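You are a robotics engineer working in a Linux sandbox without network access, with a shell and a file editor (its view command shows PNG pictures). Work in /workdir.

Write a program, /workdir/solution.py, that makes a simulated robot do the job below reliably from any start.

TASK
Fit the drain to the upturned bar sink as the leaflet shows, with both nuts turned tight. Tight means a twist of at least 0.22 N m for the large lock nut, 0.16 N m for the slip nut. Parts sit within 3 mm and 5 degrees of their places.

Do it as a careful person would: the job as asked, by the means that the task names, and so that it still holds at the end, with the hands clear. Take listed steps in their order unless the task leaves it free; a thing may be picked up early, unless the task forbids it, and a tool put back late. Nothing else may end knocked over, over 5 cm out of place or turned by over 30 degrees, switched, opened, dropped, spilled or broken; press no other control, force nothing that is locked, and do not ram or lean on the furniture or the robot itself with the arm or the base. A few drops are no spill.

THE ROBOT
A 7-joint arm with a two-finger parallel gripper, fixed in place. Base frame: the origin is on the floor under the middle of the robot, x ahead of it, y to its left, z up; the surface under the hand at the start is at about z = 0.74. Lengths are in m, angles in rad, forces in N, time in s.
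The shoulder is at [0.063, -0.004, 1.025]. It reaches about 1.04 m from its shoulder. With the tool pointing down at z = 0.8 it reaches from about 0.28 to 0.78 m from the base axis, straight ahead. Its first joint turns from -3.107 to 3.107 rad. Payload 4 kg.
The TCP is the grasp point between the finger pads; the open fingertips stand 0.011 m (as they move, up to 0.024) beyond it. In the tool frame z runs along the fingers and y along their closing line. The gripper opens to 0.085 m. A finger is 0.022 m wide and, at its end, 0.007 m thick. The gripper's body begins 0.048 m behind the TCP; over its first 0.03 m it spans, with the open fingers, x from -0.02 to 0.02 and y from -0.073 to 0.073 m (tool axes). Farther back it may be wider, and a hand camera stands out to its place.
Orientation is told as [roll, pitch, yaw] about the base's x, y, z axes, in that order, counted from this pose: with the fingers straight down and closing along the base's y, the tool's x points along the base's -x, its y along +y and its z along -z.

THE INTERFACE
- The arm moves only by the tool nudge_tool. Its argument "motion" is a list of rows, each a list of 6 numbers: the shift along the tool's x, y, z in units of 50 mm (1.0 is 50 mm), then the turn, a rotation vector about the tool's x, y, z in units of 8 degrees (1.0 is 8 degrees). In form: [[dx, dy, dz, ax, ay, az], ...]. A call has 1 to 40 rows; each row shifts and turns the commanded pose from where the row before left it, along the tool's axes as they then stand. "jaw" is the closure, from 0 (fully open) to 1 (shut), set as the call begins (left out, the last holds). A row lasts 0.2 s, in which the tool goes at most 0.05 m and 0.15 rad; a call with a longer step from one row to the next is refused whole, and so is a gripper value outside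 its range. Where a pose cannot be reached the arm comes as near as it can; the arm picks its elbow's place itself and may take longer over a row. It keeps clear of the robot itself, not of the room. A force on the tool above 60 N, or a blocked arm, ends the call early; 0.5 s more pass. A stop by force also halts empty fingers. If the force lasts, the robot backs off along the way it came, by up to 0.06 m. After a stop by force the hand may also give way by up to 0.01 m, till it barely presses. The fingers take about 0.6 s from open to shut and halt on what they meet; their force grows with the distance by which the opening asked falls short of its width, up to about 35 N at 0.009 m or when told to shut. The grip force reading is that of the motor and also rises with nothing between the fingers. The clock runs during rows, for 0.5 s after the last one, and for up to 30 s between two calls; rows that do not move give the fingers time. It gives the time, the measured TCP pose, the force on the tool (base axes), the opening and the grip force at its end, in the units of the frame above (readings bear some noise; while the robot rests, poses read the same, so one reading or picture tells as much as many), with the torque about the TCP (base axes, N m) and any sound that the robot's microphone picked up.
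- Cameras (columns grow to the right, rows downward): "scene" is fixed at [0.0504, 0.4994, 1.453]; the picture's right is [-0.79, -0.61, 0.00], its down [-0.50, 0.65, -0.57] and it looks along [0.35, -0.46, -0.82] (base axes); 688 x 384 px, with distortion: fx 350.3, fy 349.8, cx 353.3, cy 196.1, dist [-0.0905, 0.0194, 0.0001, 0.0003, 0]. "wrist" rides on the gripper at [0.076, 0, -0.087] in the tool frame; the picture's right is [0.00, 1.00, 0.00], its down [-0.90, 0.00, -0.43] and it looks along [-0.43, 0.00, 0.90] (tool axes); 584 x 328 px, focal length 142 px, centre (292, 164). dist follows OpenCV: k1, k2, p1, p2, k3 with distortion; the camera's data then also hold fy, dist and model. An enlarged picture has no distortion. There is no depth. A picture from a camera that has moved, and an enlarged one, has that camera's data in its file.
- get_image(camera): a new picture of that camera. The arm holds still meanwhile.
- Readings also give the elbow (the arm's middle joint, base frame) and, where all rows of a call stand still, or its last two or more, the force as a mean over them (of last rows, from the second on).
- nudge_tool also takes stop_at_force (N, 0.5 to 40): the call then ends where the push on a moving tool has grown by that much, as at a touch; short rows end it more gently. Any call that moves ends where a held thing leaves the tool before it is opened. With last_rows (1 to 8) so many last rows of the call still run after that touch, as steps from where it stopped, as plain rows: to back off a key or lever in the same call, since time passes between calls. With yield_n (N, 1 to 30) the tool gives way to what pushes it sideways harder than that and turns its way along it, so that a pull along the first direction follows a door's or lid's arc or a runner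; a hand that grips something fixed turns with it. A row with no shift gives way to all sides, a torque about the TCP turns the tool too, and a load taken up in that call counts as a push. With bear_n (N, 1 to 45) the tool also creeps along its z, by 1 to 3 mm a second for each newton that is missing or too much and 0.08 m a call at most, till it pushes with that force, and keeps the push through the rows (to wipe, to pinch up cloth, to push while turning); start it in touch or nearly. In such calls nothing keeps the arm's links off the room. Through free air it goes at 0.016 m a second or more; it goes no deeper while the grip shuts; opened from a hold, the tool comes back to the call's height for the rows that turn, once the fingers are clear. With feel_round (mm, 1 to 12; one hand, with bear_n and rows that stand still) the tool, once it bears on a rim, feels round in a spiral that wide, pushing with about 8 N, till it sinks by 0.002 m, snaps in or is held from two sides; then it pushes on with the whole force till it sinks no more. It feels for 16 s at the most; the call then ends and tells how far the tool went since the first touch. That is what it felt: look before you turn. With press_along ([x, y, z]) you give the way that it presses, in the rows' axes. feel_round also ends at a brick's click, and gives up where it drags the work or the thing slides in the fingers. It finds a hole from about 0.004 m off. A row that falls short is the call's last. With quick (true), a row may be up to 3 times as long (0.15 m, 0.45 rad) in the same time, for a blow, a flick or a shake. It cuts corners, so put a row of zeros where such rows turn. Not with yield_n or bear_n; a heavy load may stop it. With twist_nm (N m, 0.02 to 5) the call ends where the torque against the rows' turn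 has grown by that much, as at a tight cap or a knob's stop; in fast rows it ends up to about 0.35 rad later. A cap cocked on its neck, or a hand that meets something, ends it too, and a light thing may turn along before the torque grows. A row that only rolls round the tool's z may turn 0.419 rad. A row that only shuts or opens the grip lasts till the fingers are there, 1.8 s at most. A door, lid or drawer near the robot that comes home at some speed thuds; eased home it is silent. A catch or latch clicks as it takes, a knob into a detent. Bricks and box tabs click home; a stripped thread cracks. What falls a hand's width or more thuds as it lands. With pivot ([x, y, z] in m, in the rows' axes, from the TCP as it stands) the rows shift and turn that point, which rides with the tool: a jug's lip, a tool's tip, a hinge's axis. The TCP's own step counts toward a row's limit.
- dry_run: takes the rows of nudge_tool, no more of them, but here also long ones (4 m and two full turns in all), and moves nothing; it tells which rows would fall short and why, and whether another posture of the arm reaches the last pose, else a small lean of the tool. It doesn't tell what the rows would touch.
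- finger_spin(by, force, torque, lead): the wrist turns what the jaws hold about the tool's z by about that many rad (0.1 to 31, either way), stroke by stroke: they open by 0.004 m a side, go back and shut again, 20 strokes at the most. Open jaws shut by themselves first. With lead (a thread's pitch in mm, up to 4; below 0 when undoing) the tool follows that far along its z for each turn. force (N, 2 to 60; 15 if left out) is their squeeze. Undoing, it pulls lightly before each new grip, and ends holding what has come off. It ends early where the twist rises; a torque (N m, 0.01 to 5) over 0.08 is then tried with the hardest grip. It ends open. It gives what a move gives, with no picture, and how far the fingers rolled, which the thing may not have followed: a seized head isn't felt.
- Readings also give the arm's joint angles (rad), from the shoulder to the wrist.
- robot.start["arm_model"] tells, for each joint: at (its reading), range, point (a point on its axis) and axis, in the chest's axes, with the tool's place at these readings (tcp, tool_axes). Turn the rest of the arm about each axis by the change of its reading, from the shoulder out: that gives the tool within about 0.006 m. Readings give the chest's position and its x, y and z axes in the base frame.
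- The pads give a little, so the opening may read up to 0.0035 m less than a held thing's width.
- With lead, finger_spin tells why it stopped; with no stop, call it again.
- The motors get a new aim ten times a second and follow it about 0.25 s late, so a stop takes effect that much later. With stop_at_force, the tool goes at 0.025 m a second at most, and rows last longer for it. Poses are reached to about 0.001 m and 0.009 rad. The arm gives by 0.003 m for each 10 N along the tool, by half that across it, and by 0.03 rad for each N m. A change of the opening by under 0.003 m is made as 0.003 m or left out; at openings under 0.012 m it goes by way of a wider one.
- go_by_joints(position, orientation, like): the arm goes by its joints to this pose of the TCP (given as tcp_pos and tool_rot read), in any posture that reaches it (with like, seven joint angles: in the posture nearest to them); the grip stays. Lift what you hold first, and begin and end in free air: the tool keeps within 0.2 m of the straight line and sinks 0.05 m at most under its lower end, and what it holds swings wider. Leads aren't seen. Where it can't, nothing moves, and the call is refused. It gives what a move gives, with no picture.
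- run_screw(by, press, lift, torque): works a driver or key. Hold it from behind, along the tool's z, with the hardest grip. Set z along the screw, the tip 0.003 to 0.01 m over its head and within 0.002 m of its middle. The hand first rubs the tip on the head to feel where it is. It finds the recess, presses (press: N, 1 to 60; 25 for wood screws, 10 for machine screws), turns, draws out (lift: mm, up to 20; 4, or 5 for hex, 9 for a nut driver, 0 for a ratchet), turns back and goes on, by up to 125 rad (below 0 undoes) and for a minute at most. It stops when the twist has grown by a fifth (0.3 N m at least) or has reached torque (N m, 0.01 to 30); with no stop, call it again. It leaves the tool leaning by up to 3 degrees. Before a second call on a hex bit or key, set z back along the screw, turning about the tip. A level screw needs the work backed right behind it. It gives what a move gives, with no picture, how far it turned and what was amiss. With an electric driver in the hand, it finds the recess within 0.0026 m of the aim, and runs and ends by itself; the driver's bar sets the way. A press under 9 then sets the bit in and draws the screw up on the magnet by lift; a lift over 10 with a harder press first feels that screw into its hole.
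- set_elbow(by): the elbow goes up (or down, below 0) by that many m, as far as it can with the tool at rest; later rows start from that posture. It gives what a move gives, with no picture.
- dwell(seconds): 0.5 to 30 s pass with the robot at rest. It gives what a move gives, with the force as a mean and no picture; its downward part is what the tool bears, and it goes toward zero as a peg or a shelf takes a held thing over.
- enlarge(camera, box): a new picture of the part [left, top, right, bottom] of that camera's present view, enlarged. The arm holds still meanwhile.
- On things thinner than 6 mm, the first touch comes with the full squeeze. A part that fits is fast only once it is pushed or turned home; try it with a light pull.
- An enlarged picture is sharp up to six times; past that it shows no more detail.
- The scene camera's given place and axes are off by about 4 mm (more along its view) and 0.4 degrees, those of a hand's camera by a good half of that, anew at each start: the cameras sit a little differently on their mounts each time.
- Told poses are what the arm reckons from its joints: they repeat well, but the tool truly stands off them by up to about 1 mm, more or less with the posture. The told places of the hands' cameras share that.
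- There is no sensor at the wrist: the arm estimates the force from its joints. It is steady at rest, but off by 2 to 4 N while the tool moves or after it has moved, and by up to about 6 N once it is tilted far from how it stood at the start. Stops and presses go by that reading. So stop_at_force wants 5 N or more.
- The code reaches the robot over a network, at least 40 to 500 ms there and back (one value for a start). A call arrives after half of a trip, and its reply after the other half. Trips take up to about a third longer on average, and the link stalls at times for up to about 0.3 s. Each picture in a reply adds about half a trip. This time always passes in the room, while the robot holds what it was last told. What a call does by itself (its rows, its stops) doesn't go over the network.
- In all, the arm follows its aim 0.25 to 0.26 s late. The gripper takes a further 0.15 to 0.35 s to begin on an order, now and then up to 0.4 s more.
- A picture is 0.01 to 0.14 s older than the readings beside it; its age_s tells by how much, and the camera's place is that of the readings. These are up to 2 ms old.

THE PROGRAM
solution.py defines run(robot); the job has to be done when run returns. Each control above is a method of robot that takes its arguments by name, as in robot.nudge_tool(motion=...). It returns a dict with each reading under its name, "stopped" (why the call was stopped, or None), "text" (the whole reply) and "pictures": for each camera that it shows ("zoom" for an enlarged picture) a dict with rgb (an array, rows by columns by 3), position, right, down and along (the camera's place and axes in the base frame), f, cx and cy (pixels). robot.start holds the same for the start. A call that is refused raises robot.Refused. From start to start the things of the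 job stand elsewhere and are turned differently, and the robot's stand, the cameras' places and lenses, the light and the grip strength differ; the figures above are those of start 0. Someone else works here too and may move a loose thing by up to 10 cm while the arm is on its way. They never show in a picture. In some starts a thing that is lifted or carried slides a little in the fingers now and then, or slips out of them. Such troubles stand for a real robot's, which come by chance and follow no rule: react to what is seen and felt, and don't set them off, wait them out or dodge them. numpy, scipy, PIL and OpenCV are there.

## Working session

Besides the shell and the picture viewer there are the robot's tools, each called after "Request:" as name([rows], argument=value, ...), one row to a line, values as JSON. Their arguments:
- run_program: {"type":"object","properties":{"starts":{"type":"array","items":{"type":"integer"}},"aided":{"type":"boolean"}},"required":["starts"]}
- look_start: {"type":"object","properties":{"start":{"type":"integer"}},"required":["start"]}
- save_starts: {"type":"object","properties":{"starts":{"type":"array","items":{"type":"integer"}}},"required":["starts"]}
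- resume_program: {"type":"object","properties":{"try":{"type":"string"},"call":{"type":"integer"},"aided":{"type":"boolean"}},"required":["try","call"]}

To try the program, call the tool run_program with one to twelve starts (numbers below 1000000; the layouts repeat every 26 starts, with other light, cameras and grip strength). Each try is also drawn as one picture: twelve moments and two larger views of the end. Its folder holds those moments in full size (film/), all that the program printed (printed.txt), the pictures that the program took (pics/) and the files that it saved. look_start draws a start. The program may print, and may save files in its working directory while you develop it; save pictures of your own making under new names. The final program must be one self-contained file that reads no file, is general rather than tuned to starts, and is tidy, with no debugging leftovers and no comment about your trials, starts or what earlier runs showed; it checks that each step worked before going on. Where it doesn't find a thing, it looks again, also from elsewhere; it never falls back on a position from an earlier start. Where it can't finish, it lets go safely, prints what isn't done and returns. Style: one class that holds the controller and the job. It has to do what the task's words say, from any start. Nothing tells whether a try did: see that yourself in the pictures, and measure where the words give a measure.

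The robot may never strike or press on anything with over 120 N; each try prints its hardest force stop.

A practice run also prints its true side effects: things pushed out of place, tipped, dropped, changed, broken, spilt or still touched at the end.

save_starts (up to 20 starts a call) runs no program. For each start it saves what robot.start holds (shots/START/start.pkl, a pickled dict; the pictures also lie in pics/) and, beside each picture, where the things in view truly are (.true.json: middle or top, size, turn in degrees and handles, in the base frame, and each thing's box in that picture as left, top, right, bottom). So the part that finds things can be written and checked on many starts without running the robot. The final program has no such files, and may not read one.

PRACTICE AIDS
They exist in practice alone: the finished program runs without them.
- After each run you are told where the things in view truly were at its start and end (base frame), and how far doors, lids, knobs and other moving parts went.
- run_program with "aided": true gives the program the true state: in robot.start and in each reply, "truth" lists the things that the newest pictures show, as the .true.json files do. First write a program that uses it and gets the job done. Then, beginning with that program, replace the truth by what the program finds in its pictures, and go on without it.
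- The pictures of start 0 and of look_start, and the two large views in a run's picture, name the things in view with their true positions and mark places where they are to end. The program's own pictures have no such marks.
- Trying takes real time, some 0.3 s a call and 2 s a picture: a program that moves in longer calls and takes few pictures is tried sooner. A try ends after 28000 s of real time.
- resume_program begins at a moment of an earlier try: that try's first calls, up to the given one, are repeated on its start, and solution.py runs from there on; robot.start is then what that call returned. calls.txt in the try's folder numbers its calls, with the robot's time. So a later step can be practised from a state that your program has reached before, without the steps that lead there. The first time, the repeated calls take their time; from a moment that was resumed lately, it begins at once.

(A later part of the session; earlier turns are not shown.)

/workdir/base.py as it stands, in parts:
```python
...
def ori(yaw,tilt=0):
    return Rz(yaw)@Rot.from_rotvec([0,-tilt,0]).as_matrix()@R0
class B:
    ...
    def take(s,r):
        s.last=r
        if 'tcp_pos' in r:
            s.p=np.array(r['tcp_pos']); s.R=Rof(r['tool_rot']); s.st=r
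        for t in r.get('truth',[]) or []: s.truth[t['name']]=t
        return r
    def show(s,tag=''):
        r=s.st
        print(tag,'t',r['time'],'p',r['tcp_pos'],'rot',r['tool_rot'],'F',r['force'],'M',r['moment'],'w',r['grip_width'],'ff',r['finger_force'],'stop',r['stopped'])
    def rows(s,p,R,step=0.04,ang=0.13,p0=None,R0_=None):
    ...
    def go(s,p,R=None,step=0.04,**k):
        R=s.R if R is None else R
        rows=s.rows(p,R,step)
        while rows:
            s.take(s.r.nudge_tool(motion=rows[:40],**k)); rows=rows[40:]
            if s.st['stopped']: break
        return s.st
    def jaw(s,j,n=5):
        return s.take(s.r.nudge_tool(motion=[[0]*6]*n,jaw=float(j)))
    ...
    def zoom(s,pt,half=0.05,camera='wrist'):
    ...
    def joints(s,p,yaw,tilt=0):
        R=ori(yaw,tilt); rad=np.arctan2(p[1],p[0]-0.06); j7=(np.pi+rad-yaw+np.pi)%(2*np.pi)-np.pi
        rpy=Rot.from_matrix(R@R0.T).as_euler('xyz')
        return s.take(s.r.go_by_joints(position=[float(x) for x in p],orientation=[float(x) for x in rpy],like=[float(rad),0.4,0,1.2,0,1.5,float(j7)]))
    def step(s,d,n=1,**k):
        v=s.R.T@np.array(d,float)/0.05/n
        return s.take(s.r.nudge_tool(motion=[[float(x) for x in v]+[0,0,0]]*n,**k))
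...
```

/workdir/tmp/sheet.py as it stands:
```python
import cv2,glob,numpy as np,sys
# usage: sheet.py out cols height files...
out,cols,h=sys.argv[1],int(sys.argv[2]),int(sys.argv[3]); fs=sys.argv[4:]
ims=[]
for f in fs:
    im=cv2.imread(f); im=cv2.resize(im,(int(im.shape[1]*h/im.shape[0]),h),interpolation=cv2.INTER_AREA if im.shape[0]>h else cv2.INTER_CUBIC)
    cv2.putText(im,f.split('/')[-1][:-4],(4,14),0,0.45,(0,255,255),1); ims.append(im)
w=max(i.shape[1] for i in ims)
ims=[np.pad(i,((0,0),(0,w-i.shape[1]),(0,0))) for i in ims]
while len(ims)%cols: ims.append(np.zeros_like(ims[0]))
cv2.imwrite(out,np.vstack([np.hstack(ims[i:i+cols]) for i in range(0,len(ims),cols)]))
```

Request:
run_program(starts=[22], aided=true)

```text
start 22: the program ran to its end; ended at 69 s after 64 calls; force stops 0; side effects: none; picture: runs/006_start22/film.png
truly, at the start (base frame, m): rubber gasket middle [0.515, 0.015, 0.764], turned -90.0 degrees; fiber ring middle [0.605, 0.015, 0.763], turned -90.0 degrees; collared washer middle [0.511, -0.482, 0.761], turned 100.0 degrees; flanged tailpiece middle [0.732, -0.399, 0.791], turned 75.0 degrees; large lock nut middle [0.695, 0.015, 0.76], turned -90.0 degrees; slip nut middle [0.601, -0.455, 0.761], turned 26.0 degrees; upturned bar sink middle [0.605, -0.2, 0.822], turned -90.0 degrees
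truly, at the end (base frame, m): rubber gasket middle [0.515, 0.015, 0.764], turned -90.0 degrees; fiber ring middle [0.605, 0.015, 0.763], turned -90.0 degrees; collared washer middle [0.511, -0.482, 0.761], turned 100.0 degrees; flanged tailpiece middle [0.732, -0.399, 0.791], turned 75.0 degrees; large lock nut middle [0.695, 0.015, 0.76], turned -90.0 degrees; slip nut middle [0.601, -0.455, 0.761], turned 26.0 degrees; upturned bar sink middle [0.605, -0.2, 0.822], turned -90.0 degrees; sink drain board middle [0.605, -0.2, 0.752], turned -90.0 degrees; leaflet middle [0.877, -0.136, 0.873], turned -92.0 degrees
, 2.1, 2.0]
2 1 dp [-0.1  0.5 -0.4] dr [-2. -0.  0.] [0.4, 2.1, 1.9]
2 1 dp [-0.1  0.5 -0.7] dr [-2. -0.  0.] [0.4, 2.2, 2.0]
2 1 dp [-0.1  0.6 -0.3] dr [-2. -0.  0.] [-1.4, 2.1, 2.8]
2 -1 dp [ 0.1  0.5 -0.6] dr [-2. -0.  0.] [-0.3, 0.6, 2.6]
2 -1 dp [ 0.   0.5 -0.4] dr [-2. -0.  0.] [-0.3, 0.6, 2.5]
2 -1 dp [0.  0.5 0. ] dr [-2. -0.  0.] [-0.4, 0.5, 2.6]
2 -1 dp [0.  0.5 0.3] dr [-2. -0.  0.] [-0.4, 0.5, 2.5]
2 -1 dp [-0.1  0.5 -0.7] dr [-2. -0.  0.] [1.7, 0.6, 2.5]
loop dp [-0.1  1.  -0.4] dr [ 0. -2.  0.] [0.9, 0.2, -0.1] [0.0, 0.36, 0.07]
loop dp [-0.5  0.6 -0.7] dr [ 2. -2.  0.] [-0.9, 1.2, 3.5] [-0.21, -0.04, 0.05]
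loop dp [-0.3  1.1 -0.7] dr [ 4. -2.  1.] [-0.7, 2.4, 1.3] [-0.17, -0.13, -0.09]
loop dp [-0.5  1.  -1. ] dr [ 3. -2.  0.] [1.6, 1.6, 2.5] [-0.26, 0.31, 0.05]
fix dp [0.2 0.  0.3] dr [2. 0. 0.]
fix dp [0.2 0.  0.6] dr [ 2. -2.  0.]
fix dp [ 0.2 -0.1 -0.7] dr [-4.  7.  0.]
fix dp [ 0.2 -0.2  0.2] dr [2. 0. 0.]
 t 58.8 p [0.5147, 0.0152, 0.7771] rot [0.0, -0.002, -3.136] F [0.7, -0.6, 1.0] M [0.1, 0.14, -0.06] w 0.07 ff 0.1 stop None
w 0.061 t 61.2 p [0.5147, 0.0152, 0.777] rot [0.0, -0.002, -3.136] F [0.6, -0.6, 1.0] M [0.1, 0.12, -0.06] w 0.0612 ff 0.1 stop None
{'name': 'rubber gasket', 'centre': [0.515, 0.015, 0.764], 'size': [0.059, 0.059, 0.004], 'yaw': -90.0, 'tilt': 0, 'foot_top_z': [0.762, 0.766]}
w 0.058 t 63.1 p [0.5147, 0.0152, 0.7771] rot [0.0, -0.002, -3.136] F [0.6, -0.5, 1.1] M [0.09, 0.14, -0.06] w 0.0584 ff 0.4 stop None
{'name': 'rubber gasket', 'centre': [0.515, 0.016, 0.764], 'size': [0.059, 0.059, 0.004], 'yaw': -90.0, 'tilt': 0, 'foot_top_z': [0.762, 0.766]}
w 0.055 t 65.3 p [0.5147, 0.0152, 0.7771] rot [0.0, -0.002, -3.136] F [0.6, -0.6, 1.0] M [0.1, 0.13, -0.07] w 0.0556 ff 0.4 stop None
{'name': 'rubber gasket', 'centre': [0.515, 0.016, 0.764], 'size': [0.059, 0.059, 0.004], 'yaw': -90.0, 'tilt': 0, 'foot_top_z': [0.762, 0.766]}
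w 0.052 t 67.5 p [0.5147, 0.0152, 0.7771] rot [0.0, -0.002, -3.136] F [0.2, -0.4, 1.1] M [0.07, 0.05, -0.07] w 0.052 ff 0.5 stop None
{'name': 'rubber gasket', 'centre': [0.515, 0.016, 0.764], 'size': [0.059, 0.059, 0.004], 'yaw': -90.0, 'tilt': 0, 'foot_top_z': [0.762, 0.766]}
 t 68.5 p [0.515, 0.0151, 0.8074] rot [0.0, 0.002, -3.136] F [1.6, 2.0, 1.0] M [-0.28, 0.18, 0.04] w 0.052 ff 0.4 stop None
{'name': 'rubber gasket', 'centre': [0.515, 0.016, 0.788], 'size': [0.059, 0.059, 0.004], 'yaw': -90.0, 'tilt': 0, 'foot_top_z': [0.786, 0.79]}
[0.333, 0.681, 0.457, 1.815, -0.424, 0.744, 0.358]
```

```bash
cd /workdir; sed -n '8,37p' runs/006_start22/printed.txt; python3 tmp/sheet.py tmp/a.png 3 328 $(ls runs/006_start22/pics/*zoom.png)
```

```text
joint angles: [0.045, 0.639, 0.981, 0.981, -0.527, 1.74, -0.838]
elbow: [0.315, 0.0029, 1.359]
chest position: [-0.0001, -0.0, 1.0247]
chest axes: [[1.0, 0.0, 0.0], [0.0, 1.0, 0.0], [0.0, 0.0, 1.0]]
dp [-0.2 -0.3 -0.4] dr [-2.  2.  0.] [0.045, 0.82, 0.895, 1.119, -0.609, 1.457, -0.833]
dwell dp [-0.1  0.  -0.1] dr [-2. -0.  0.]
dwell dp [-0.1  0.  -0.1] dr [-2. -0.  0.]
0 1 dp [ 0.2  0.9 -0.2] dr [-2. -0.  0.] [-1.7, 2.8, 1.5]
0 1 dp [-0.1  0.8 -0.3] dr [-2. -0.  0.] [-1.7, 2.8, 1.6]
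0 1 dp [-0.4  0.8 -0.2] dr [-2. -0.  0.] [-1.7, 2.8, 1.5]
0 1 dp [-0.7  0.8 -0.2] dr [-2. -0.  0.] [-1.7, 2.8, 1.5]
0 1 dp [-1.   0.8 -0.2] dr [-2. -0.  0.] [-1.7, 2.8, 1.6]
0 -1 dp [-0.7  0.8 -0.2] dr [-2. -0.  0.] [-1.7, 2.8, 1.5]
0 -1 dp [-0.4  0.8 -0.2] dr [-2. -0.  0.] [-1.7, 2.8, 1.6]
0 -1 dp [-0.1  0.8 -0.2] dr [-2. -0.  0.] [-1.7, 2.7, 1.6]
0 -1 dp [ 0.2  0.8 -0.2] dr [-2. -0.  0.] [-1.7, 2.8, 1.6]
0 -1 dp [ 0.5  0.8 -0.3] dr [-2. -0.  0.] [-1.4, 2.1, 1.9]
1 1 dp [ 0.1  0.4 -0.4] dr [-2. -0.  0.] [0.3, 1.8, 2.6]
1 1 dp [-0.3  0.7 -0.6] dr [-2. -0.  0.] [1.2, 1.2, 1.4]
1 1 dp [-0.4  0.4 -0.6] dr [-2. -0.  0.] [1.2, 1.1, 1.4]
1 1 dp [-0.4  0.1 -0.7] dr [-2. -0.  0.] [1.2, 1.1, 1.4]
1 1 dp [ 0.2  0.5 -0.8] dr [-2. -0.  0.] [0.4, 1.0, 2.2]
1 -1 dp [ 0.2  0.7 -0.8] dr [-2. -0.  0.] [0.3, 1.0, 2.2]
1 -1 dp [-0.5  0.4 -0.5] dr [-2. -2.  0.] [1.4, 2.1, 3.8]
1 -1 dp [-0.5  0.8 -0.4] dr [-2. -0.  0.] [1.4, 2.1, 3.9]
1 -1 dp [-0.5  1.1 -0.5] dr [-2. -0.  0.] [1.4, 2.1, 3.8]
1 -1 dp [ 0.2  0.4 -0.8] dr [-2. -0.  0.] [1.8, 1.8, 2.5]
2 1 dp [ 0.2  0.5 -1. ] dr [-2. -0.  0.] [1.8, 1.8, 2.6]
2 1 dp [-0.1  0.5 -0.1] dr [-2. -0.  0.] [0.4, 2.1, 2.0]
2 1 dp [-0.1  0.5 -0.4] dr [-2. -0.  0.] [0.4, 2.1, 1.9]
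```

View /workdir/tmp/a.png

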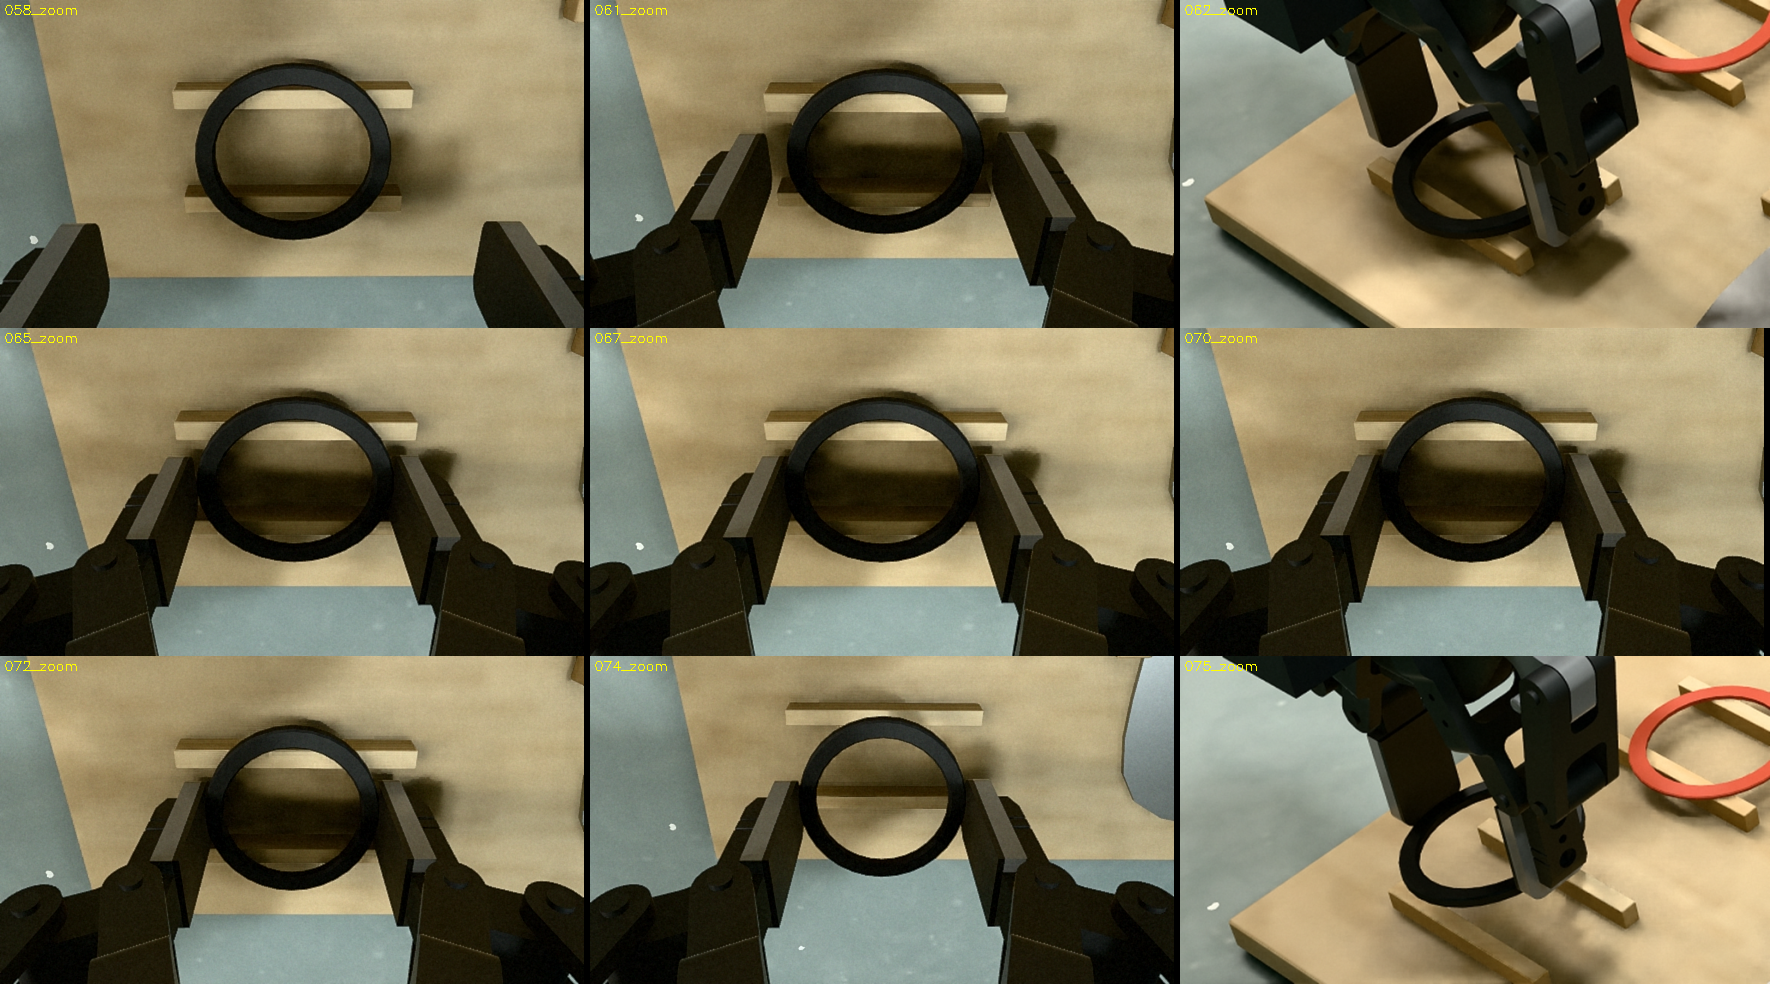

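```bash
cd /workdir; cat >> base.py <<'E'
    def tr(s,n):
        t=s.truth[n]; return t['centre'],'tilt',t['tilt'],t['foot_top_z'],'yaw',t['yaw']
    def fine(s,p,R,tol=0.0004,n=4,step=0.04):
        s.go(p,R,step)
        for i in range(n):
            e=np.array(p)-s.p
            if np.linalg.norm(e[:2])<tol and abs(e[2])<0.001: break
            s.step(e*0.8)
E
cat > e1.py <<'E'
def run(robot):
    b=B(robot); T=dict(b.truth); G='rubber gasket'
    r=b.joints([0.55,-0.1,1.1],np.pi)
    c=np.array(T[G]['centre']); S=np.array(T['upturned bar sink']['centre'])
    R=ori(np.pi)
    b.go([c[0],c[1],0.96],R); b.go([c[0],c[1],0.82],R); b.zoom(c); 
    for w,n in ((0.056,10),(0.052,10),(0.052,1),(0.046,1),(0.04,1)):
        b.jaw(1-0.070/0.085); c=np.array(b.truth[G]['centre']); p=np.array([c[0],c[1],0.7555+0.0205]); b.fine(p,R)
        b.jaw(1-w/0.085); b.show('w %.3f'%w); z0=b.p[2]
        b.step([0,0,0.02],n); print('  lifted',round(b.p[2]-z0,4),*b.tr(G))
        for i in range(2): b.take(robot.dwell(seconds=3)); print('  dwell',*b.tr(G), b.st['finger_force'])
        b.zoom(c+[0,0,0.02]); print('  pic',*b.tr(G))
        b.step([0,0,0.7655-b.truth[G]['centre'][2]],10)
E
cat base.py e1.py > solution.py
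```

```text
(no output)
```

Request:
run_program(starts=[22,24], aided=true)

```text
start 22: the program ran to its end; ended at 98 s after 49 calls; force stops 0; side effects: none; picture: runs/007_start22/film.png
truly, at the start (base frame, m): rubber gasket middle [0.515, 0.015, 0.764], turned -90.0 degrees; fiber ring middle [0.605, 0.015, 0.763], turned -90.0 degrees; collared washer middle [0.511, -0.482, 0.761], turned 100.0 degrees; flanged tailpiece middle [0.732, -0.399, 0.791], turned 75.0 degrees; large lock nut middle [0.695, 0.015, 0.76], turned -90.0 degrees; slip nut middle [0.601, -0.455, 0.761], turned 26.0 degrees; upturned bar sink middle [0.605, -0.2, 0.822], turned -90.0 degrees
truly, at the end (base frame, m): rubber gasket middle [0.514, 0.017, 0.764], turned -90.0 degrees; fiber ring middle [0.605, 0.015, 0.763], turned -90.0 degrees; collared washer middle [0.511, -0.482, 0.761], turned 100.0 degrees; flanged tailpiece middle [0.732, -0.399, 0.791], turned 75.0 degrees; large lock nut middle [0.695, 0.015, 0.76], turned -90.0 degrees; slip nut middle [0.601, -0.455, 0.761], turned 26.0 degrees; upturned bar sink middle [0.605, -0.2, 0.822], turned -90.0 degrees; sink drain board middle [0.605, -0.2, 0.752], turned -90.0 degrees; leaflet middle [0.877, -0.136, 0.873], turned -92.0 degrees
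w 0.056 t 17.7 p [0.515, 0.0146, 0.7762] rot [0.0, 0.0, 3.135] F [0.5, 1.4, 2.5] M [-0.18, 0.21, -0.13] w 0.0564 ff 0.1 stop None
  lifted 0.0199 [0.515, 0.016, 0.764] tilt 0 [0.762, 0.766] yaw -90.0
  dwell [0.515, 0.016, 0.764] tilt 0 [0.762, 0.766] yaw -90.0 0.1
  dwell [0.515, 0.016, 0.764] tilt 0 [0.762, 0.766] yaw -90.0 0.0
  pic [0.515, 0.016, 0.764] tilt 0 [0.762, 0.766] yaw -90.0
w 0.052 t 35.3 p [0.5147, 0.0162, 0.7765] rot [0.0, 0.0, -3.14] F [-0.1, 0.8, 1.1] M [-0.14, -0.07, 0.08] w 0.0524 ff 0.7 stop None
  lifted 0.0195 [0.514, 0.017, 0.764] tilt 0 [0.762, 0.766] yaw -90.0
  dwell [0.514, 0.017, 0.764] tilt 0 [0.762, 0.766] yaw -90.0 0.1
  dwell [0.514, 0.017, 0.764] tilt 0 [0.762, 0.766] yaw -90.0 0.1
  pic [0.514, 0.017, 0.764] tilt 0 [0.762, 0.766] yaw -90.0
w 0.052 t 53.1 p [0.5139, 0.0171, 0.7758] rot [0.0, 0.0, -3.14] F [0.9, 0.6, 1.7] M [-0.16, 0.17, -0.02] w 0.0524 ff 0.3 stop None
  lifted 0.0202 [0.514, 0.018, 0.779] tilt 0 [0.777, 0.781] yaw -90.0
  dwell [0.515, 0.018, 0.764] tilt 0 [0.762, 0.766] yaw -90.0 0.0
  dwell [0.515, 0.018, 0.764] tilt 0 [0.762, 0.766] yaw -90.0 0.0
  pic [0.515, 0.018, 0.764] tilt 0 [0.762, 0.766] yaw -90.0
w 0.046 t 70.6 p [0.5146, 0.0179, 0.7755] rot [0.007, 0.0, -3.14] F [0.9, 0.4, 2.8] M [-0.17, 0.17, -0.04] w 0.0464 ff 0.3 stop None
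  lifted 0.0206 [0.515, 0.019, 0.779] tilt 0 [0.777, 0.781] yaw -90.0
  dwell [0.515, 0.017, 0.764] tilt 0 [0.762, 0.766] yaw -90.0 0.1
  dwell [0.515, 0.017, 0.764] tilt 0 [0.762, 0.766] yaw -90.0 0.1
  pic [0.515, 0.017, 0.764] tilt 0 [0.762, 0.766] yaw -90.0
w 0.040 t 87.5 p [0.515, 0.0172, 0.7763] rot [-0.002, -0.002, -3.141] F [-1.3, 1.2, 1.4] M [-0.17, -0.07, 0.09] w 0.0416 ff 0.8 stop None
  lifted 0.0201 [0.515, 0.018, 0.777] tilt 0 [0.775, 0.779] yaw -90.0
  dwell [0.514, 0.017, 0.764] tilt 0 [0.762, 0.766] yaw -90.0 0.2
  dwell [0.514, 0.017, 0.764] tilt 0 [0.762, 0.766] yaw -90.0 0.0
  pic [0.514, 0.017, 0.764] tilt 0 [0.762, 0.766] yaw -90.0

start 24: the program ran to its end; ended at 114 s after 64 calls; force stops 0; side effects: none; picture: runs/007_start24/film.png
truly, at the start (base frame, m): rubber gasket middle [0.515, 0.015, 0.764], turned -90.0 degrees; fiber ring middle [0.605, 0.015, 0.763], turned -90.0 degrees; collared washer middle [0.528, -0.425, 0.761], turned 87.0 degrees; flanged tailpiece middle [0.72, -0.362, 0.791], turned -117.0 degrees; large lock nut middle [0.682, 0.001, 0.76], turned -172.0 degrees; slip nut middle [0.616, -0.483, 0.761], turned -77.0 degrees; upturned bar sink middle [0.605, -0.2, 0.822], turned -90.0 degrees
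truly, at the end (base frame, m): rubber gasket middle [0.527, 0.025, 0.764], turned -105.0 degrees; fiber ring middle [0.605, 0.015, 0.763], turned -90.0 degrees; collared washer middle [0.528, -0.425, 0.761], turned 87.0 degrees; flanged tailpiece middle [0.72, -0.362, 0.791], turned -117.0 degrees; large lock nut middle [0.682, 0.001, 0.76], turned -172.0 degrees; slip nut middle [0.616, -0.483, 0.761], turned -77.0 degrees; upturned bar sink middle [0.605, -0.2, 0.822], turned -90.0 degrees; sink drain board middle [0.605, -0.2, 0.752], turned -90.0 degrees; leaflet middle [0.349, 0.142, 0.56], turned -90.0 degrees; leaflet middle [0.881, -0.204, 0.873], turned -89.0 degrees
w 0.056 t 19.7 p [0.5153, 0.0145, 0.7752] rot [0.0, 0.002, 3.142] F [-0.8, 0.2, -0.8] M [0.01, -0.27, -0.15] w 0.0564 ff 0.6 stop None
  lifted 0.0205 [0.515, 0.015, 0.784] tilt 0 [0.782, 0.786] yaw -90.0
  dwell [0.515, 0.015, 0.782] tilt 0 [0.78, 0.784] yaw -90.0 0.6
  dwell [0.515, 0.015, 0.782] tilt 0 [0.78, 0.784] yaw -90.0 0.5
  pic [0.515, 0.015, 0.782] tilt 0 [0.78, 0.784] yaw -90.0
w 0.052 t 41.6 p [0.5238, 0.0218, 0.7826] rot [-0.005, 0.007, 3.14] F [-1.5, -1.2, 1.1] M [0.03, -0.06, -0.15] w 0.0525 ff 1.3 stop stopped in row 3: the held thing left the tool; the commanded pose is now the measured one
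  lifted 0.0199 [0.523, 0.021, 0.764] tilt 0 [0.762, 0.766] yaw -98.0
  dwell [0.523, 0.021, 0.764] tilt 0 [0.762, 0.766] yaw -98.0 0.1
  dwell [0.523, 0.021, 0.764] tilt 0 [0.762, 0.766] yaw -98.0 0.1
  pic [0.523, 0.021, 0.764] tilt 0 [0.762, 0.766] yaw -98.0
w 0.052 t 63.4 p [0.5241, 0.0222, 0.7828] rot [0.001, 0.013, 3.14] F [-4.7, -1.2, 19.5] M [0.37, -0.48, -0.18] w 0.0504 ff 5.3 stop None
  lifted 0.0087 [0.523, 0.021, 0.764] tilt 0 [0.762, 0.766] yaw -100.0
  dwell [0.523, 0.021, 0.764] tilt 0 [0.762, 0.766] yaw -100.0 0.1
  dwell [0.523, 0.021, 0.764] tilt 0 [0.762, 0.766] yaw -100.0 0.1
  pic [0.523, 0.021, 0.764] tilt 0 [0.762, 0.766] yaw -100.0
w 0.046 t 82.9 p [0.5259, 0.0226, 0.7837] rot [0.0, 0.012, 3.138] F [-1.9, -0.6, 1.8] M [0.03, -0.25, -0.2] w 0.0465 ff 1.1 stop stopped in row 3: the held thing left the tool; the commanded pose is now the measured one
  lifted 0.0193 [0.526, 0.024, 0.764] tilt 0 [0.762, 0.766] yaw -105.0
  dwell [0.526, 0.024, 0.764] tilt 0 [0.762, 0.766] yaw -105.0 0.1
  dwell [0.526, 0.024, 0.764] tilt 0 [0.762, 0.766] yaw -105.0 0.0
  pic [0.526, 0.024, 0.764] tilt 0 [0.762, 0.766] yaw -105.0
w 0.040 t 102.7 p [0.5293, 0.0262, 0.7845] rot [0.0, 0.009, -3.14] F [-6.5, 0.3, 25.6] M [0.17, -0.09, -0.03] w 0.0396 ff 7.4 stop None
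  lifted 0.0069 [0.527, 0.025, 0.764] tilt 0 [0.762, 0.766] yaw -105.0
  dwell [0.527, 0.025, 0.764] tilt 0 [0.762, 0.766] yaw -105.0 0.1
  dwell [0.527, 0.025, 0.764] tilt 0 [0.762, 0.766] yaw -105.0 0.1
  pic [0.527, 0.025, 0.764] tilt 0 [0.762, 0.766] yaw -105.0
```

```bash
cd /workdir; python3 tmp/sheet.py tmp/a.png 3 240 $(ls runs/007_start24/pics/*zoom.png) $(ls runs/007_start22/pics/*zoom.png | tail -3)
cat > e1.py <<'E'
def run(robot):
    b=B(robot); T=dict(b.truth); G='rubber gasket'
    r=b.joints([0.55,-0.1,1.1],np.pi)
    c=np.array(T[G]['centre']); S=np.array([0.605,-0.2,0.891])
    R=ori(np.pi)
    b.go([c[0],c[1],0.96],R); b.go([c[0],c[1],0.82],R); b.zoom(c); c=np.array(b.truth[G]['centre'])
    off=np.array([0,0.0252,0])
    b.jaw(1-0.022/0.085); p=np.array([c[0],c[1],0.761+0.0243])+off; b.go(p+[0,0,0.02],R); b.fine(p,R); b.zoom(c)
    b.jaw(1); b.show('shut'); z0=b.p[2]; b.zoom(c)
    b.step([0,0,0.02],2); print('  lifted',round(b.p[2]-z0,4),*b.tr(G))
    for i in range(2): b.take(robot.dwell(seconds=3)); print('  dwell',*b.tr(G), b.st['finger_force'])
    b.zoom(c+[0,0,0.02]); print('  pic',*b.tr(G))
    b.go([p[0],p[1],0.95],R); b.go(S+off+[0,0,0.04],R); b.zoom(S); print(*b.tr(G)); b.show()
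    d=b.p-np.array(b.truth[G]['centre'])
    b.fine(S+d+[0,0,0.003],R); b.show(); b.zoom(S);b.zoom(S,0.05,'scene'); print(*b.tr(G))
    b.jaw(1-0.02/0.085); print(*b.tr(G)); b.zoom(S-[0,0,0.02]);b.zoom(S-[0,0,0.02],0.05,'scene')
    b.step([0,0,0.03]); b.jaw(0); b.go(S+[0,0,0.03],R); b.zoom(S-[0,0,0.02])
E
cat base.py e1.py > solution.py
```

```text
(no output)
```

View /workdir/tmp/a.png

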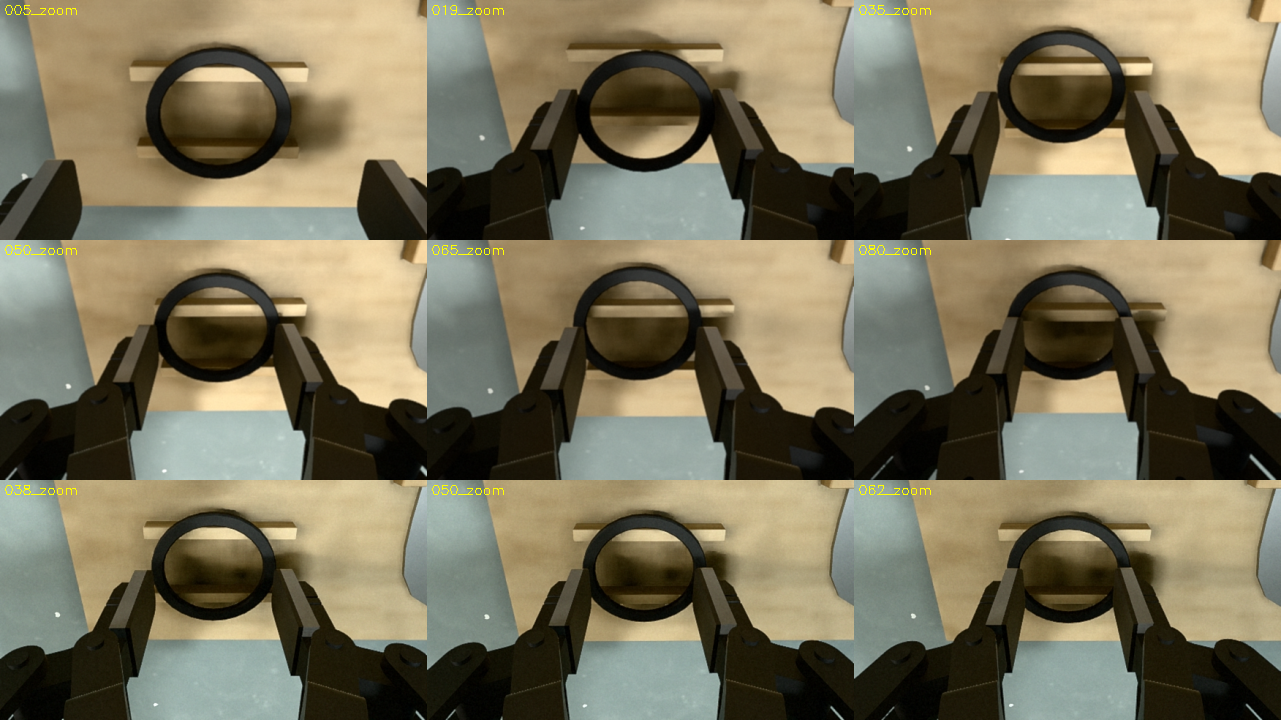

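Request:
run_program(starts=[22,24], aided=true)

```text
start 22: the program ran to its end; ended at 45 s after 33 calls; force stops 0; side effects: none; picture: runs/008_start22/film.png
truly, at the start (base frame, m): rubber gasket middle [0.515, 0.015, 0.764], turned -90.0 degrees; fiber ring middle [0.605, 0.015, 0.763], turned -90.0 degrees; collared washer middle [0.511, -0.482, 0.761], turned 100.0 degrees; flanged tailpiece middle [0.732, -0.399, 0.791], turned 75.0 degrees; large lock nut middle [0.695, 0.015, 0.76], turned -90.0 degrees; slip nut middle [0.601, -0.455, 0.761], turned 26.0 degrees; upturned bar sink middle [0.605, -0.2, 0.822], turned -90.0 degrees
truly, at the end (base frame, m): rubber gasket middle [0.605, -0.199, 0.87], turned -89.0 degrees; fiber ring middle [0.605, 0.015, 0.763], turned -90.0 degrees; collared washer middle [0.511, -0.482, 0.761], turned 100.0 degrees; flanged tailpiece middle [0.732, -0.399, 0.791], turned 75.0 degrees; large lock nut middle [0.695, 0.015, 0.76], turned -90.0 degrees; slip nut middle [0.601, -0.455, 0.761], turned 26.0 degrees; upturned bar sink middle [0.605, -0.2, 0.822], turned -90.0 degrees; sink drain board middle [0.605, -0.2, 0.752], turned -90.0 degrees; leaflet middle [0.877, -0.136, 0.873], turned -92.0 degrees
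shut t 20.8 p [0.5148, 0.0399, 0.7853] rot [0.002, 0.002, 3.142] F [0.4, 2.3, 1.1] M [-0.34, 0.19, -0.11] w 0.008 ff 40.6 stop None
  lifted 0.0204 [0.514, 0.015, 0.784] tilt 0 [0.782, 0.786] yaw -91.0
  dwell [0.514, 0.015, 0.784] tilt 0 [0.782, 0.786] yaw -91.0 40.9
  dwell [0.514, 0.015, 0.784] tilt 0 [0.782, 0.786] yaw -91.0 40.7
  pic [0.514, 0.015, 0.784] tilt 0 [0.782, 0.786] yaw -91.0
[0.605, -0.2, 0.91] tilt 0 [0.908, 0.912] yaw -91.0
 t 34.3 p [0.6049, -0.1744, 0.9314] rot [-0.002, 0.0, 3.138] F [1.2, 0.9, 0.6] M [-0.11, 0.09, -0.05] w 0.008 ff 41.0 stop None
 t 37.9 p [0.6052, -0.1744, 0.9151] rot [0.002, -0.007, -3.136] F [1.2, 0.2, 3.1] M [-0.07, 0.09, 0.06] w 0.008 ff 41.1 stop None
[0.605, -0.2, 0.894] tilt 1 [0.891, 0.896] yaw -91.0
[0.605, -0.199, 0.87] tilt 23 [0.857, 0.884] yaw -89.0

start 24: the program ran to its end; ended at 46 s after 32 calls; force stops 0; side effects: none; picture: runs/008_start24/film.png
truly, at the start (base frame, m): rubber gasket middle [0.515, 0.015, 0.764], turned -90.0 degrees; fiber ring middle [0.605, 0.015, 0.763], turned -90.0 degrees; collared washer middle [0.528, -0.425, 0.761], turned 87.0 degrees; flanged tailpiece middle [0.72, -0.362, 0.791], turned -117.0 degrees; large lock nut middle [0.682, 0.001, 0.76], turned -172.0 degrees; slip nut middle [0.616, -0.483, 0.761], turned -77.0 degrees; upturned bar sink middle [0.605, -0.2, 0.822], turned -90.0 degrees
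truly, at the end (base frame, m): rubber gasket middle [0.605, -0.199, 0.87], turned -91.0 degrees; fiber ring middle [0.605, 0.015, 0.763], turned -90.0 degrees; collared washer middle [0.528, -0.425, 0.761], turned 87.0 degrees; flanged tailpiece middle [0.72, -0.362, 0.791], turned -117.0 degrees; large lock nut middle [0.682, 0.001, 0.76], turned -172.0 degrees; slip nut middle [0.616, -0.483, 0.761], turned -77.0 degrees; upturned bar sink middle [0.605, -0.2, 0.822], turned -90.0 degrees; sink drain board middle [0.605, -0.2, 0.752], turned -90.0 degrees; leaflet middle [0.881, -0.204, 0.873], turned -89.0 degrees
shut t 18.8 p [0.5145, 0.0402, 0.7859] rot [-0.004, -0.005, 3.14] F [-0.8, -0.3, 1.1] M [-0.03, -0.25, 0.0] w 0.0081 ff 26.9 stop None
  lifted 0.0195 [0.514, 0.014, 0.784] tilt 0 [0.781, 0.786] yaw -91.0
  dwell [0.514, 0.014, 0.783] tilt 0 [0.781, 0.786] yaw -91.0 27.2
  dwell [0.514, 0.014, 0.783] tilt 0 [0.781, 0.786] yaw -91.0 26.4
  pic [0.514, 0.014, 0.783] tilt 0 [0.781, 0.786] yaw -91.0
[0.606, -0.2, 0.911] tilt 1 [0.908, 0.913] yaw -91.0
 t 32.5 p [0.6056, -0.1739, 0.9323] rot [0.002, 0.002, -3.14] F [-0.8, -0.3, -0.1] M [-0.08, -0.42, -0.1] w 0.0081 ff 26.7 stop None
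 t 37.9 p [0.6046, -0.1732, 0.9153] rot [0.002, 0.0, -3.14] F [-0.4, 0.7, 0.7] M [-0.24, -0.28, -0.11] w 0.0081 ff 26.9 stop None
[0.605, -0.199, 0.894] tilt 1 [0.891, 0.896] yaw -91.0
[0.605, -0.199, 0.87] tilt 22 [0.857, 0.883] yaw -91.0
```

```bash
cd /workdir; python3 tmp/sheet.py tmp/a.png 3 328 $(ls runs/008_start22/pics/*zoom.png | sed -n '2,3p;6,10p')
```

```text
(no output)
```

View /workdir/tmp/a.png

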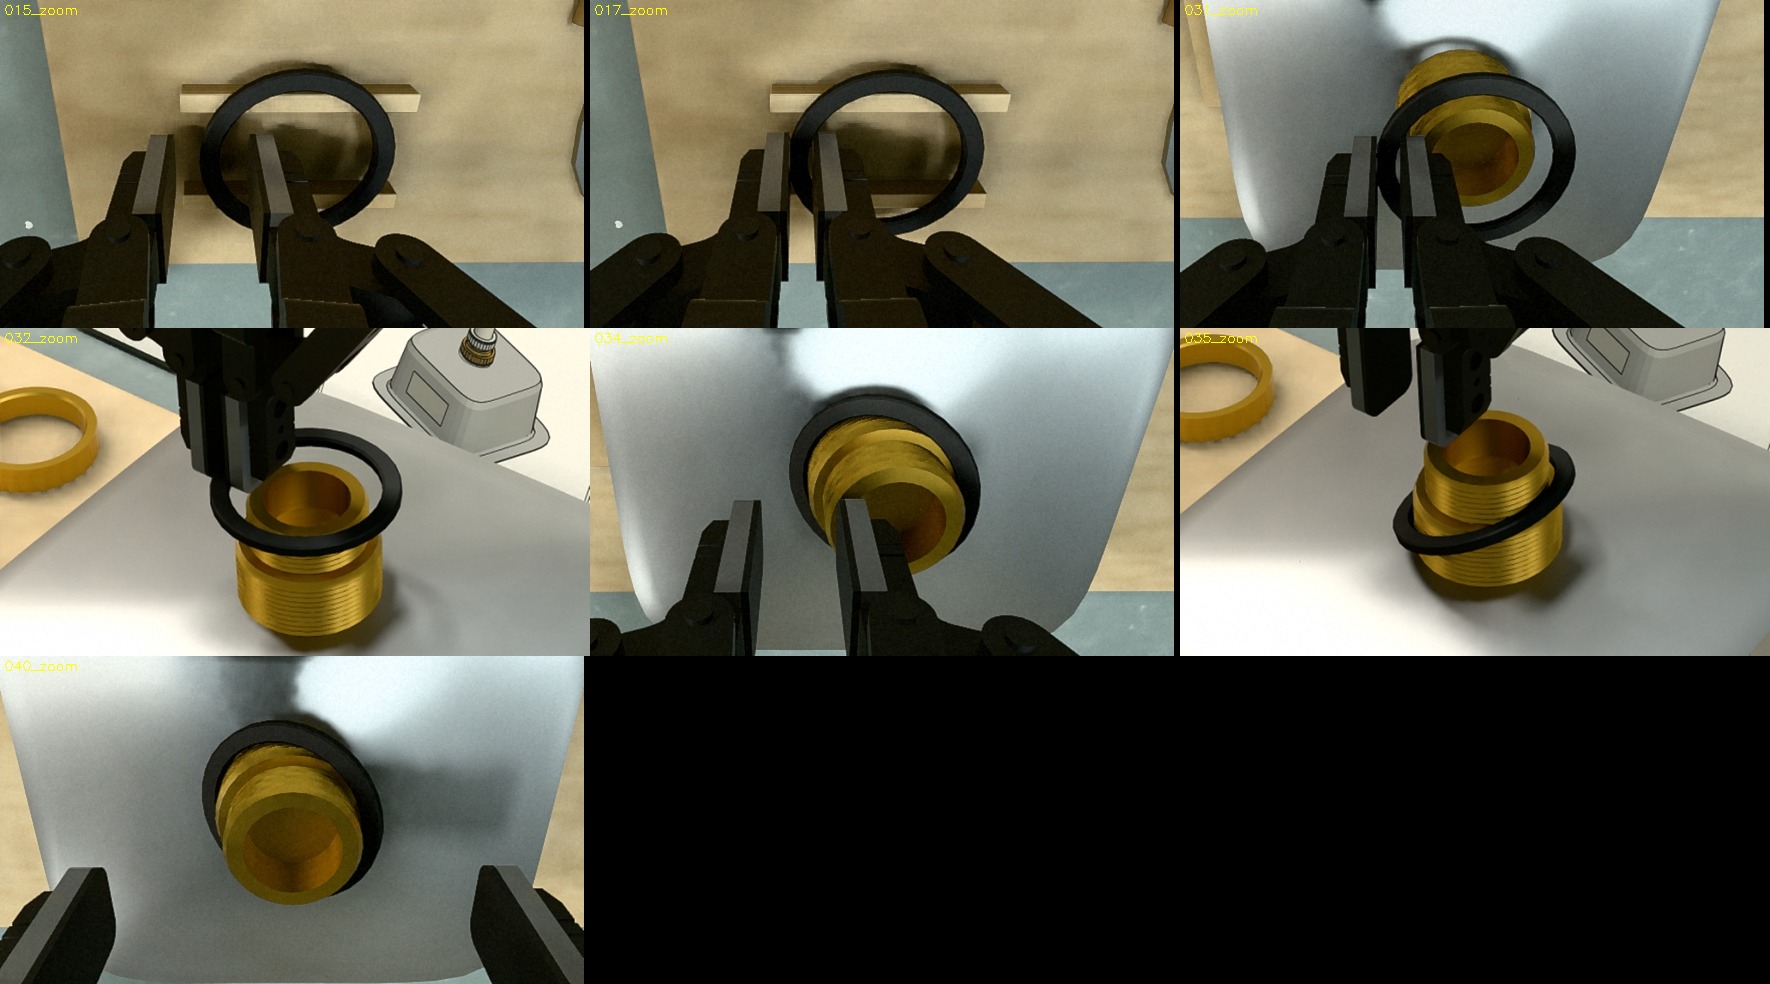

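```bash
cd /workdir
tail -3 runs/008_start22/calls.txt
cat > e1.py <<'E'
def run(robot):
    b=B(robot); G='rubber gasket'; S=np.array([0.605,-0.2,0.891])
    b.take(robot.dwell(seconds=0.5)); R=ori(np.pi)
    b.jaw(1-0.047/0.085); b.fine(S+[0,0,0.0215-0.003],R); b.show(); print(*b.tr(G))
    for i in range(12):
        b.step([0,0,-0.003],2,stop_at_force=10); b.show(); print('    ',*b.tr(G))
        if i in(1,3,5): b.zoom(S-[0,0,0.02],0.05,'scene')
        if b.st['stopped']: break
    b.zoom(S-[0,0,0.02],0.05,'scene')
E
cat base.py e1.py > solution.py
```

```text
31 43.7 s nudge_tool
32 44.5 s nudge_tool
33 44.6 s enlarge
```

Request:
resume_program(try="runs/008_start22", call=32, aided=true)

```text
start 22: the program crashed; ended at 54 s after 9 calls; force stops 0; side effects: none; picture: runs/009_start22/film.png
truly, at the start (base frame, m): rubber gasket middle [0.515, 0.015, 0.764], turned -90.0 degrees; fiber ring middle [0.605, 0.015, 0.763], turned -90.0 degrees; collared washer middle [0.511, -0.482, 0.761], turned 100.0 degrees; flanged tailpiece middle [0.732, -0.399, 0.791], turned 75.0 degrees; large lock nut middle [0.695, 0.015, 0.76], turned -90.0 degrees; slip nut middle [0.601, -0.455, 0.761], turned 26.0 degrees; upturned bar sink middle [0.605, -0.2, 0.822], turned -90.0 degrees
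truly, at the end (base frame, m): rubber gasket middle [0.605, -0.199, 0.87], turned -89.0 degrees; fiber ring middle [0.605, 0.015, 0.763], turned -90.0 degrees; collared washer middle [0.511, -0.482, 0.761], turned 100.0 degrees; flanged tailpiece middle [0.732, -0.399, 0.791], turned 75.0 degrees; large lock nut middle [0.695, 0.015, 0.76], turned -90.0 degrees; slip nut middle [0.601, -0.455, 0.761], turned 26.0 degrees; upturned bar sink middle [0.605, -0.2, 0.822], turned -90.0 degrees; sink drain board middle [0.605, -0.2, 0.752], turned -90.0 degrees; leaflet middle [0.877, -0.136, 0.873], turned -92.0 degrees
 t 52.0 p [0.6048, -0.1995, 0.9092] rot [-0.002, 0.0, 3.136] F [1.6, 1.6, 0.3] M [-0.35, 0.24, 0.13] w 0.0472 ff 0.1 stop None
[0.605, -0.199, 0.87] tilt 23 [0.857, 0.884] yaw -89.0
 t 53.1 p [0.6047, -0.1997, 0.9063] rot [-0.002, 0.0, 3.135] F [0.1, 0.2, 3.2] M [-0.08, 0.06, 0.12] w 0.0472 ff 0.0 stop None
     [0.605, -0.199, 0.87] tilt 23 [0.857, 0.884] yaw -89.0
 t 54.1 p [0.6052, -0.1996, 0.9032] rot [-0.002, 0.002, 3.135] F [1.5, 0.6, 1.6] M [-0.17, 0.3, 0.2] w 0.0472 ff 0.1 stop None
     [0.605, -0.199, 0.87] tilt 20 [0.858, 0.883] yaw -89.0
Traceback (most recent call last):
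  File "solution.py", line 72, in run
    if i in(1,3,5): b.zoom(S-[0,0,0.02],0.05,'scene')
                    ~~~~~~^^^^^^^^^^^^^^^^^^^^^^^^^^^
  File "solution.py", line 45, in zoom
    c=s.r.start['pictures']['scene']; v=(np.array(pt)-c['position'])@np.array([c['right'],c['down'],c['along']]).T
      ~~~~~~~~~~~~~~~~~~~~~^^^^^^^^^
KeyError: 'scene'
```

```bash
cd /workdir; python3 - <<'E'
s=open('base.py').read()
s=s.replace("c=s.r.start['pictures']['scene']; v=","""if not hasattr(s,'sc'): s.sc=s.r.start['pictures'].get('scene') or s.r.get_image(camera='scene')['pictures']['scene']
            c=s.sc; v=""")
s=s.replace("""print(tag,'t',r['time'],'p',r['tcp_pos'],'rot',r['tool_rot'],'F',r['force'],'M',r['moment'],'w',r['grip_width'],'ff',r['finger_force'],'stop',r['stopped'])""",
"""print(tag,'p',*r['tcp_pos'],'F',*r['force'],'Mz',r['moment'][2],'w',r['grip_width'],'ff',r['finger_force'],r['stopped'] or '')""")
s=s.replace("return t['centre'],'tilt',t['tilt'],t['foot_top_z'],'yaw',t['yaw']","return *t['centre'],'tilt',t['tilt'],'yaw',t['yaw']")
open('base.py','w').write(s)
E
cat base.py e1.py > solution.py
```

```text
(no output)
```

Request:
resume_program(try="runs/008_start22", call=32, aided=true)

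```text
start 22: the program ran to its end; ended at 66 s after 24 calls; force stops 0; side effects: drain gasket is still touched; picture: runs/010_start22/film.png
truly, at the start (base frame, m): rubber gasket middle [0.515, 0.015, 0.764], turned -90.0 degrees; fiber ring middle [0.605, 0.015, 0.763], turned -90.0 degrees; collared washer middle [0.511, -0.482, 0.761], turned 100.0 degrees; flanged tailpiece middle [0.732, -0.399, 0.791], turned 75.0 degrees; large lock nut middle [0.695, 0.015, 0.76], turned -90.0 degrees; slip nut middle [0.601, -0.455, 0.761], turned 26.0 degrees; upturned bar sink middle [0.605, -0.2, 0.822], turned -90.0 degrees
truly, at the end (base frame, m): rubber gasket middle [0.605, -0.2, 0.856], turned -90.0 degrees; fiber ring middle [0.605, 0.015, 0.763], turned -90.0 degrees; collared washer middle [0.511, -0.482, 0.761], turned 100.0 degrees; flanged tailpiece middle [0.732, -0.399, 0.791], turned 75.0 degrees; large lock nut middle [0.695, 0.015, 0.76], turned -90.0 degrees; slip nut middle [0.601, -0.455, 0.761], turned 26.0 degrees; upturned bar sink middle [0.605, -0.2, 0.822], turned -90.0 degrees; sink drain board middle [0.605, -0.2, 0.752], turned -90.0 degrees; leaflet middle [0.877, -0.136, 0.873], turned -92.0 degrees
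 p 0.6048 -0.1995 0.9092 F 1.6 1.6 0.3 Mz 0.13 w 0.0472 ff 0.1 
0.605 -0.199 0.87 tilt 23 yaw -89.0
 p 0.6047 -0.1997 0.9063 F 0.1 0.2 3.2 Mz 0.12 w 0.0472 ff 0.0 
     0.605 -0.199 0.87 tilt 23 yaw -89.0
 p 0.6052 -0.1996 0.9032 F 1.5 0.6 1.6 Mz 0.2 w 0.0472 ff 0.1 
     0.605 -0.199 0.87 tilt 20 yaw -89.0
 p 0.6047 -0.1999 0.9001 F 1.1 1.4 2.2 Mz -0.03 w 0.0472 ff 0.0 
     0.605 -0.2 0.856 tilt 0 yaw -90.0
 p 0.6048 -0.1998 0.8972 F 1.6 3.8 3.6 Mz 0.07 w 0.0472 ff 0.0 
     0.605 -0.2 0.856 tilt 0 yaw -90.0
 p 0.6051 -0.1999 0.8944 F 1.2 1.2 3.3 Mz 0.08 w 0.0472 ff 0.3 
     0.605 -0.2 0.856 tilt 0 yaw -90.0
 p 0.6049 -0.2002 0.8912 F 0.9 0.0 1.1 Mz 0.03 w 0.0472 ff 0.1 
     0.605 -0.2 0.856 tilt 0 yaw -90.0
 p 0.6049 -0.2 0.888 F 0.4 1.9 2.2 Mz 0.03 w 0.0472 ff 0.0 
     0.605 -0.2 0.856 tilt 0 yaw -90.0
 p 0.6049 -0.2001 0.8858 F -1.4 1.3 1.0 Mz 0.08 w 0.0472 ff 0.0 
     0.605 -0.2 0.856 tilt 0 yaw -90.0
 p 0.6051 -0.1999 0.8822 F -0.5 1.6 0.7 Mz 0.09 w 0.0472 ff 0.0 
     0.605 -0.2 0.856 tilt 0 yaw -90.0
 p 0.605 -0.2001 0.8799 F 0.4 1.2 3.3 Mz 0.08 w 0.0472 ff 0.0 
     0.605 -0.2 0.856 tilt 0 yaw -90.0
 p 0.6053 -0.2004 0.879 F -0.4 -0.2 6.4 Mz 0.11 w 0.0472 ff 0.1 
     0.605 -0.2 0.856 tilt 0 yaw -90.0
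 p 0.6053 -0.2005 0.8789 F -2.6 1.1 9.7 Mz 0.1 w 0.0476 ff 0.8 
     0.605 -0.2 0.856 tilt 0 yaw -90.0
```

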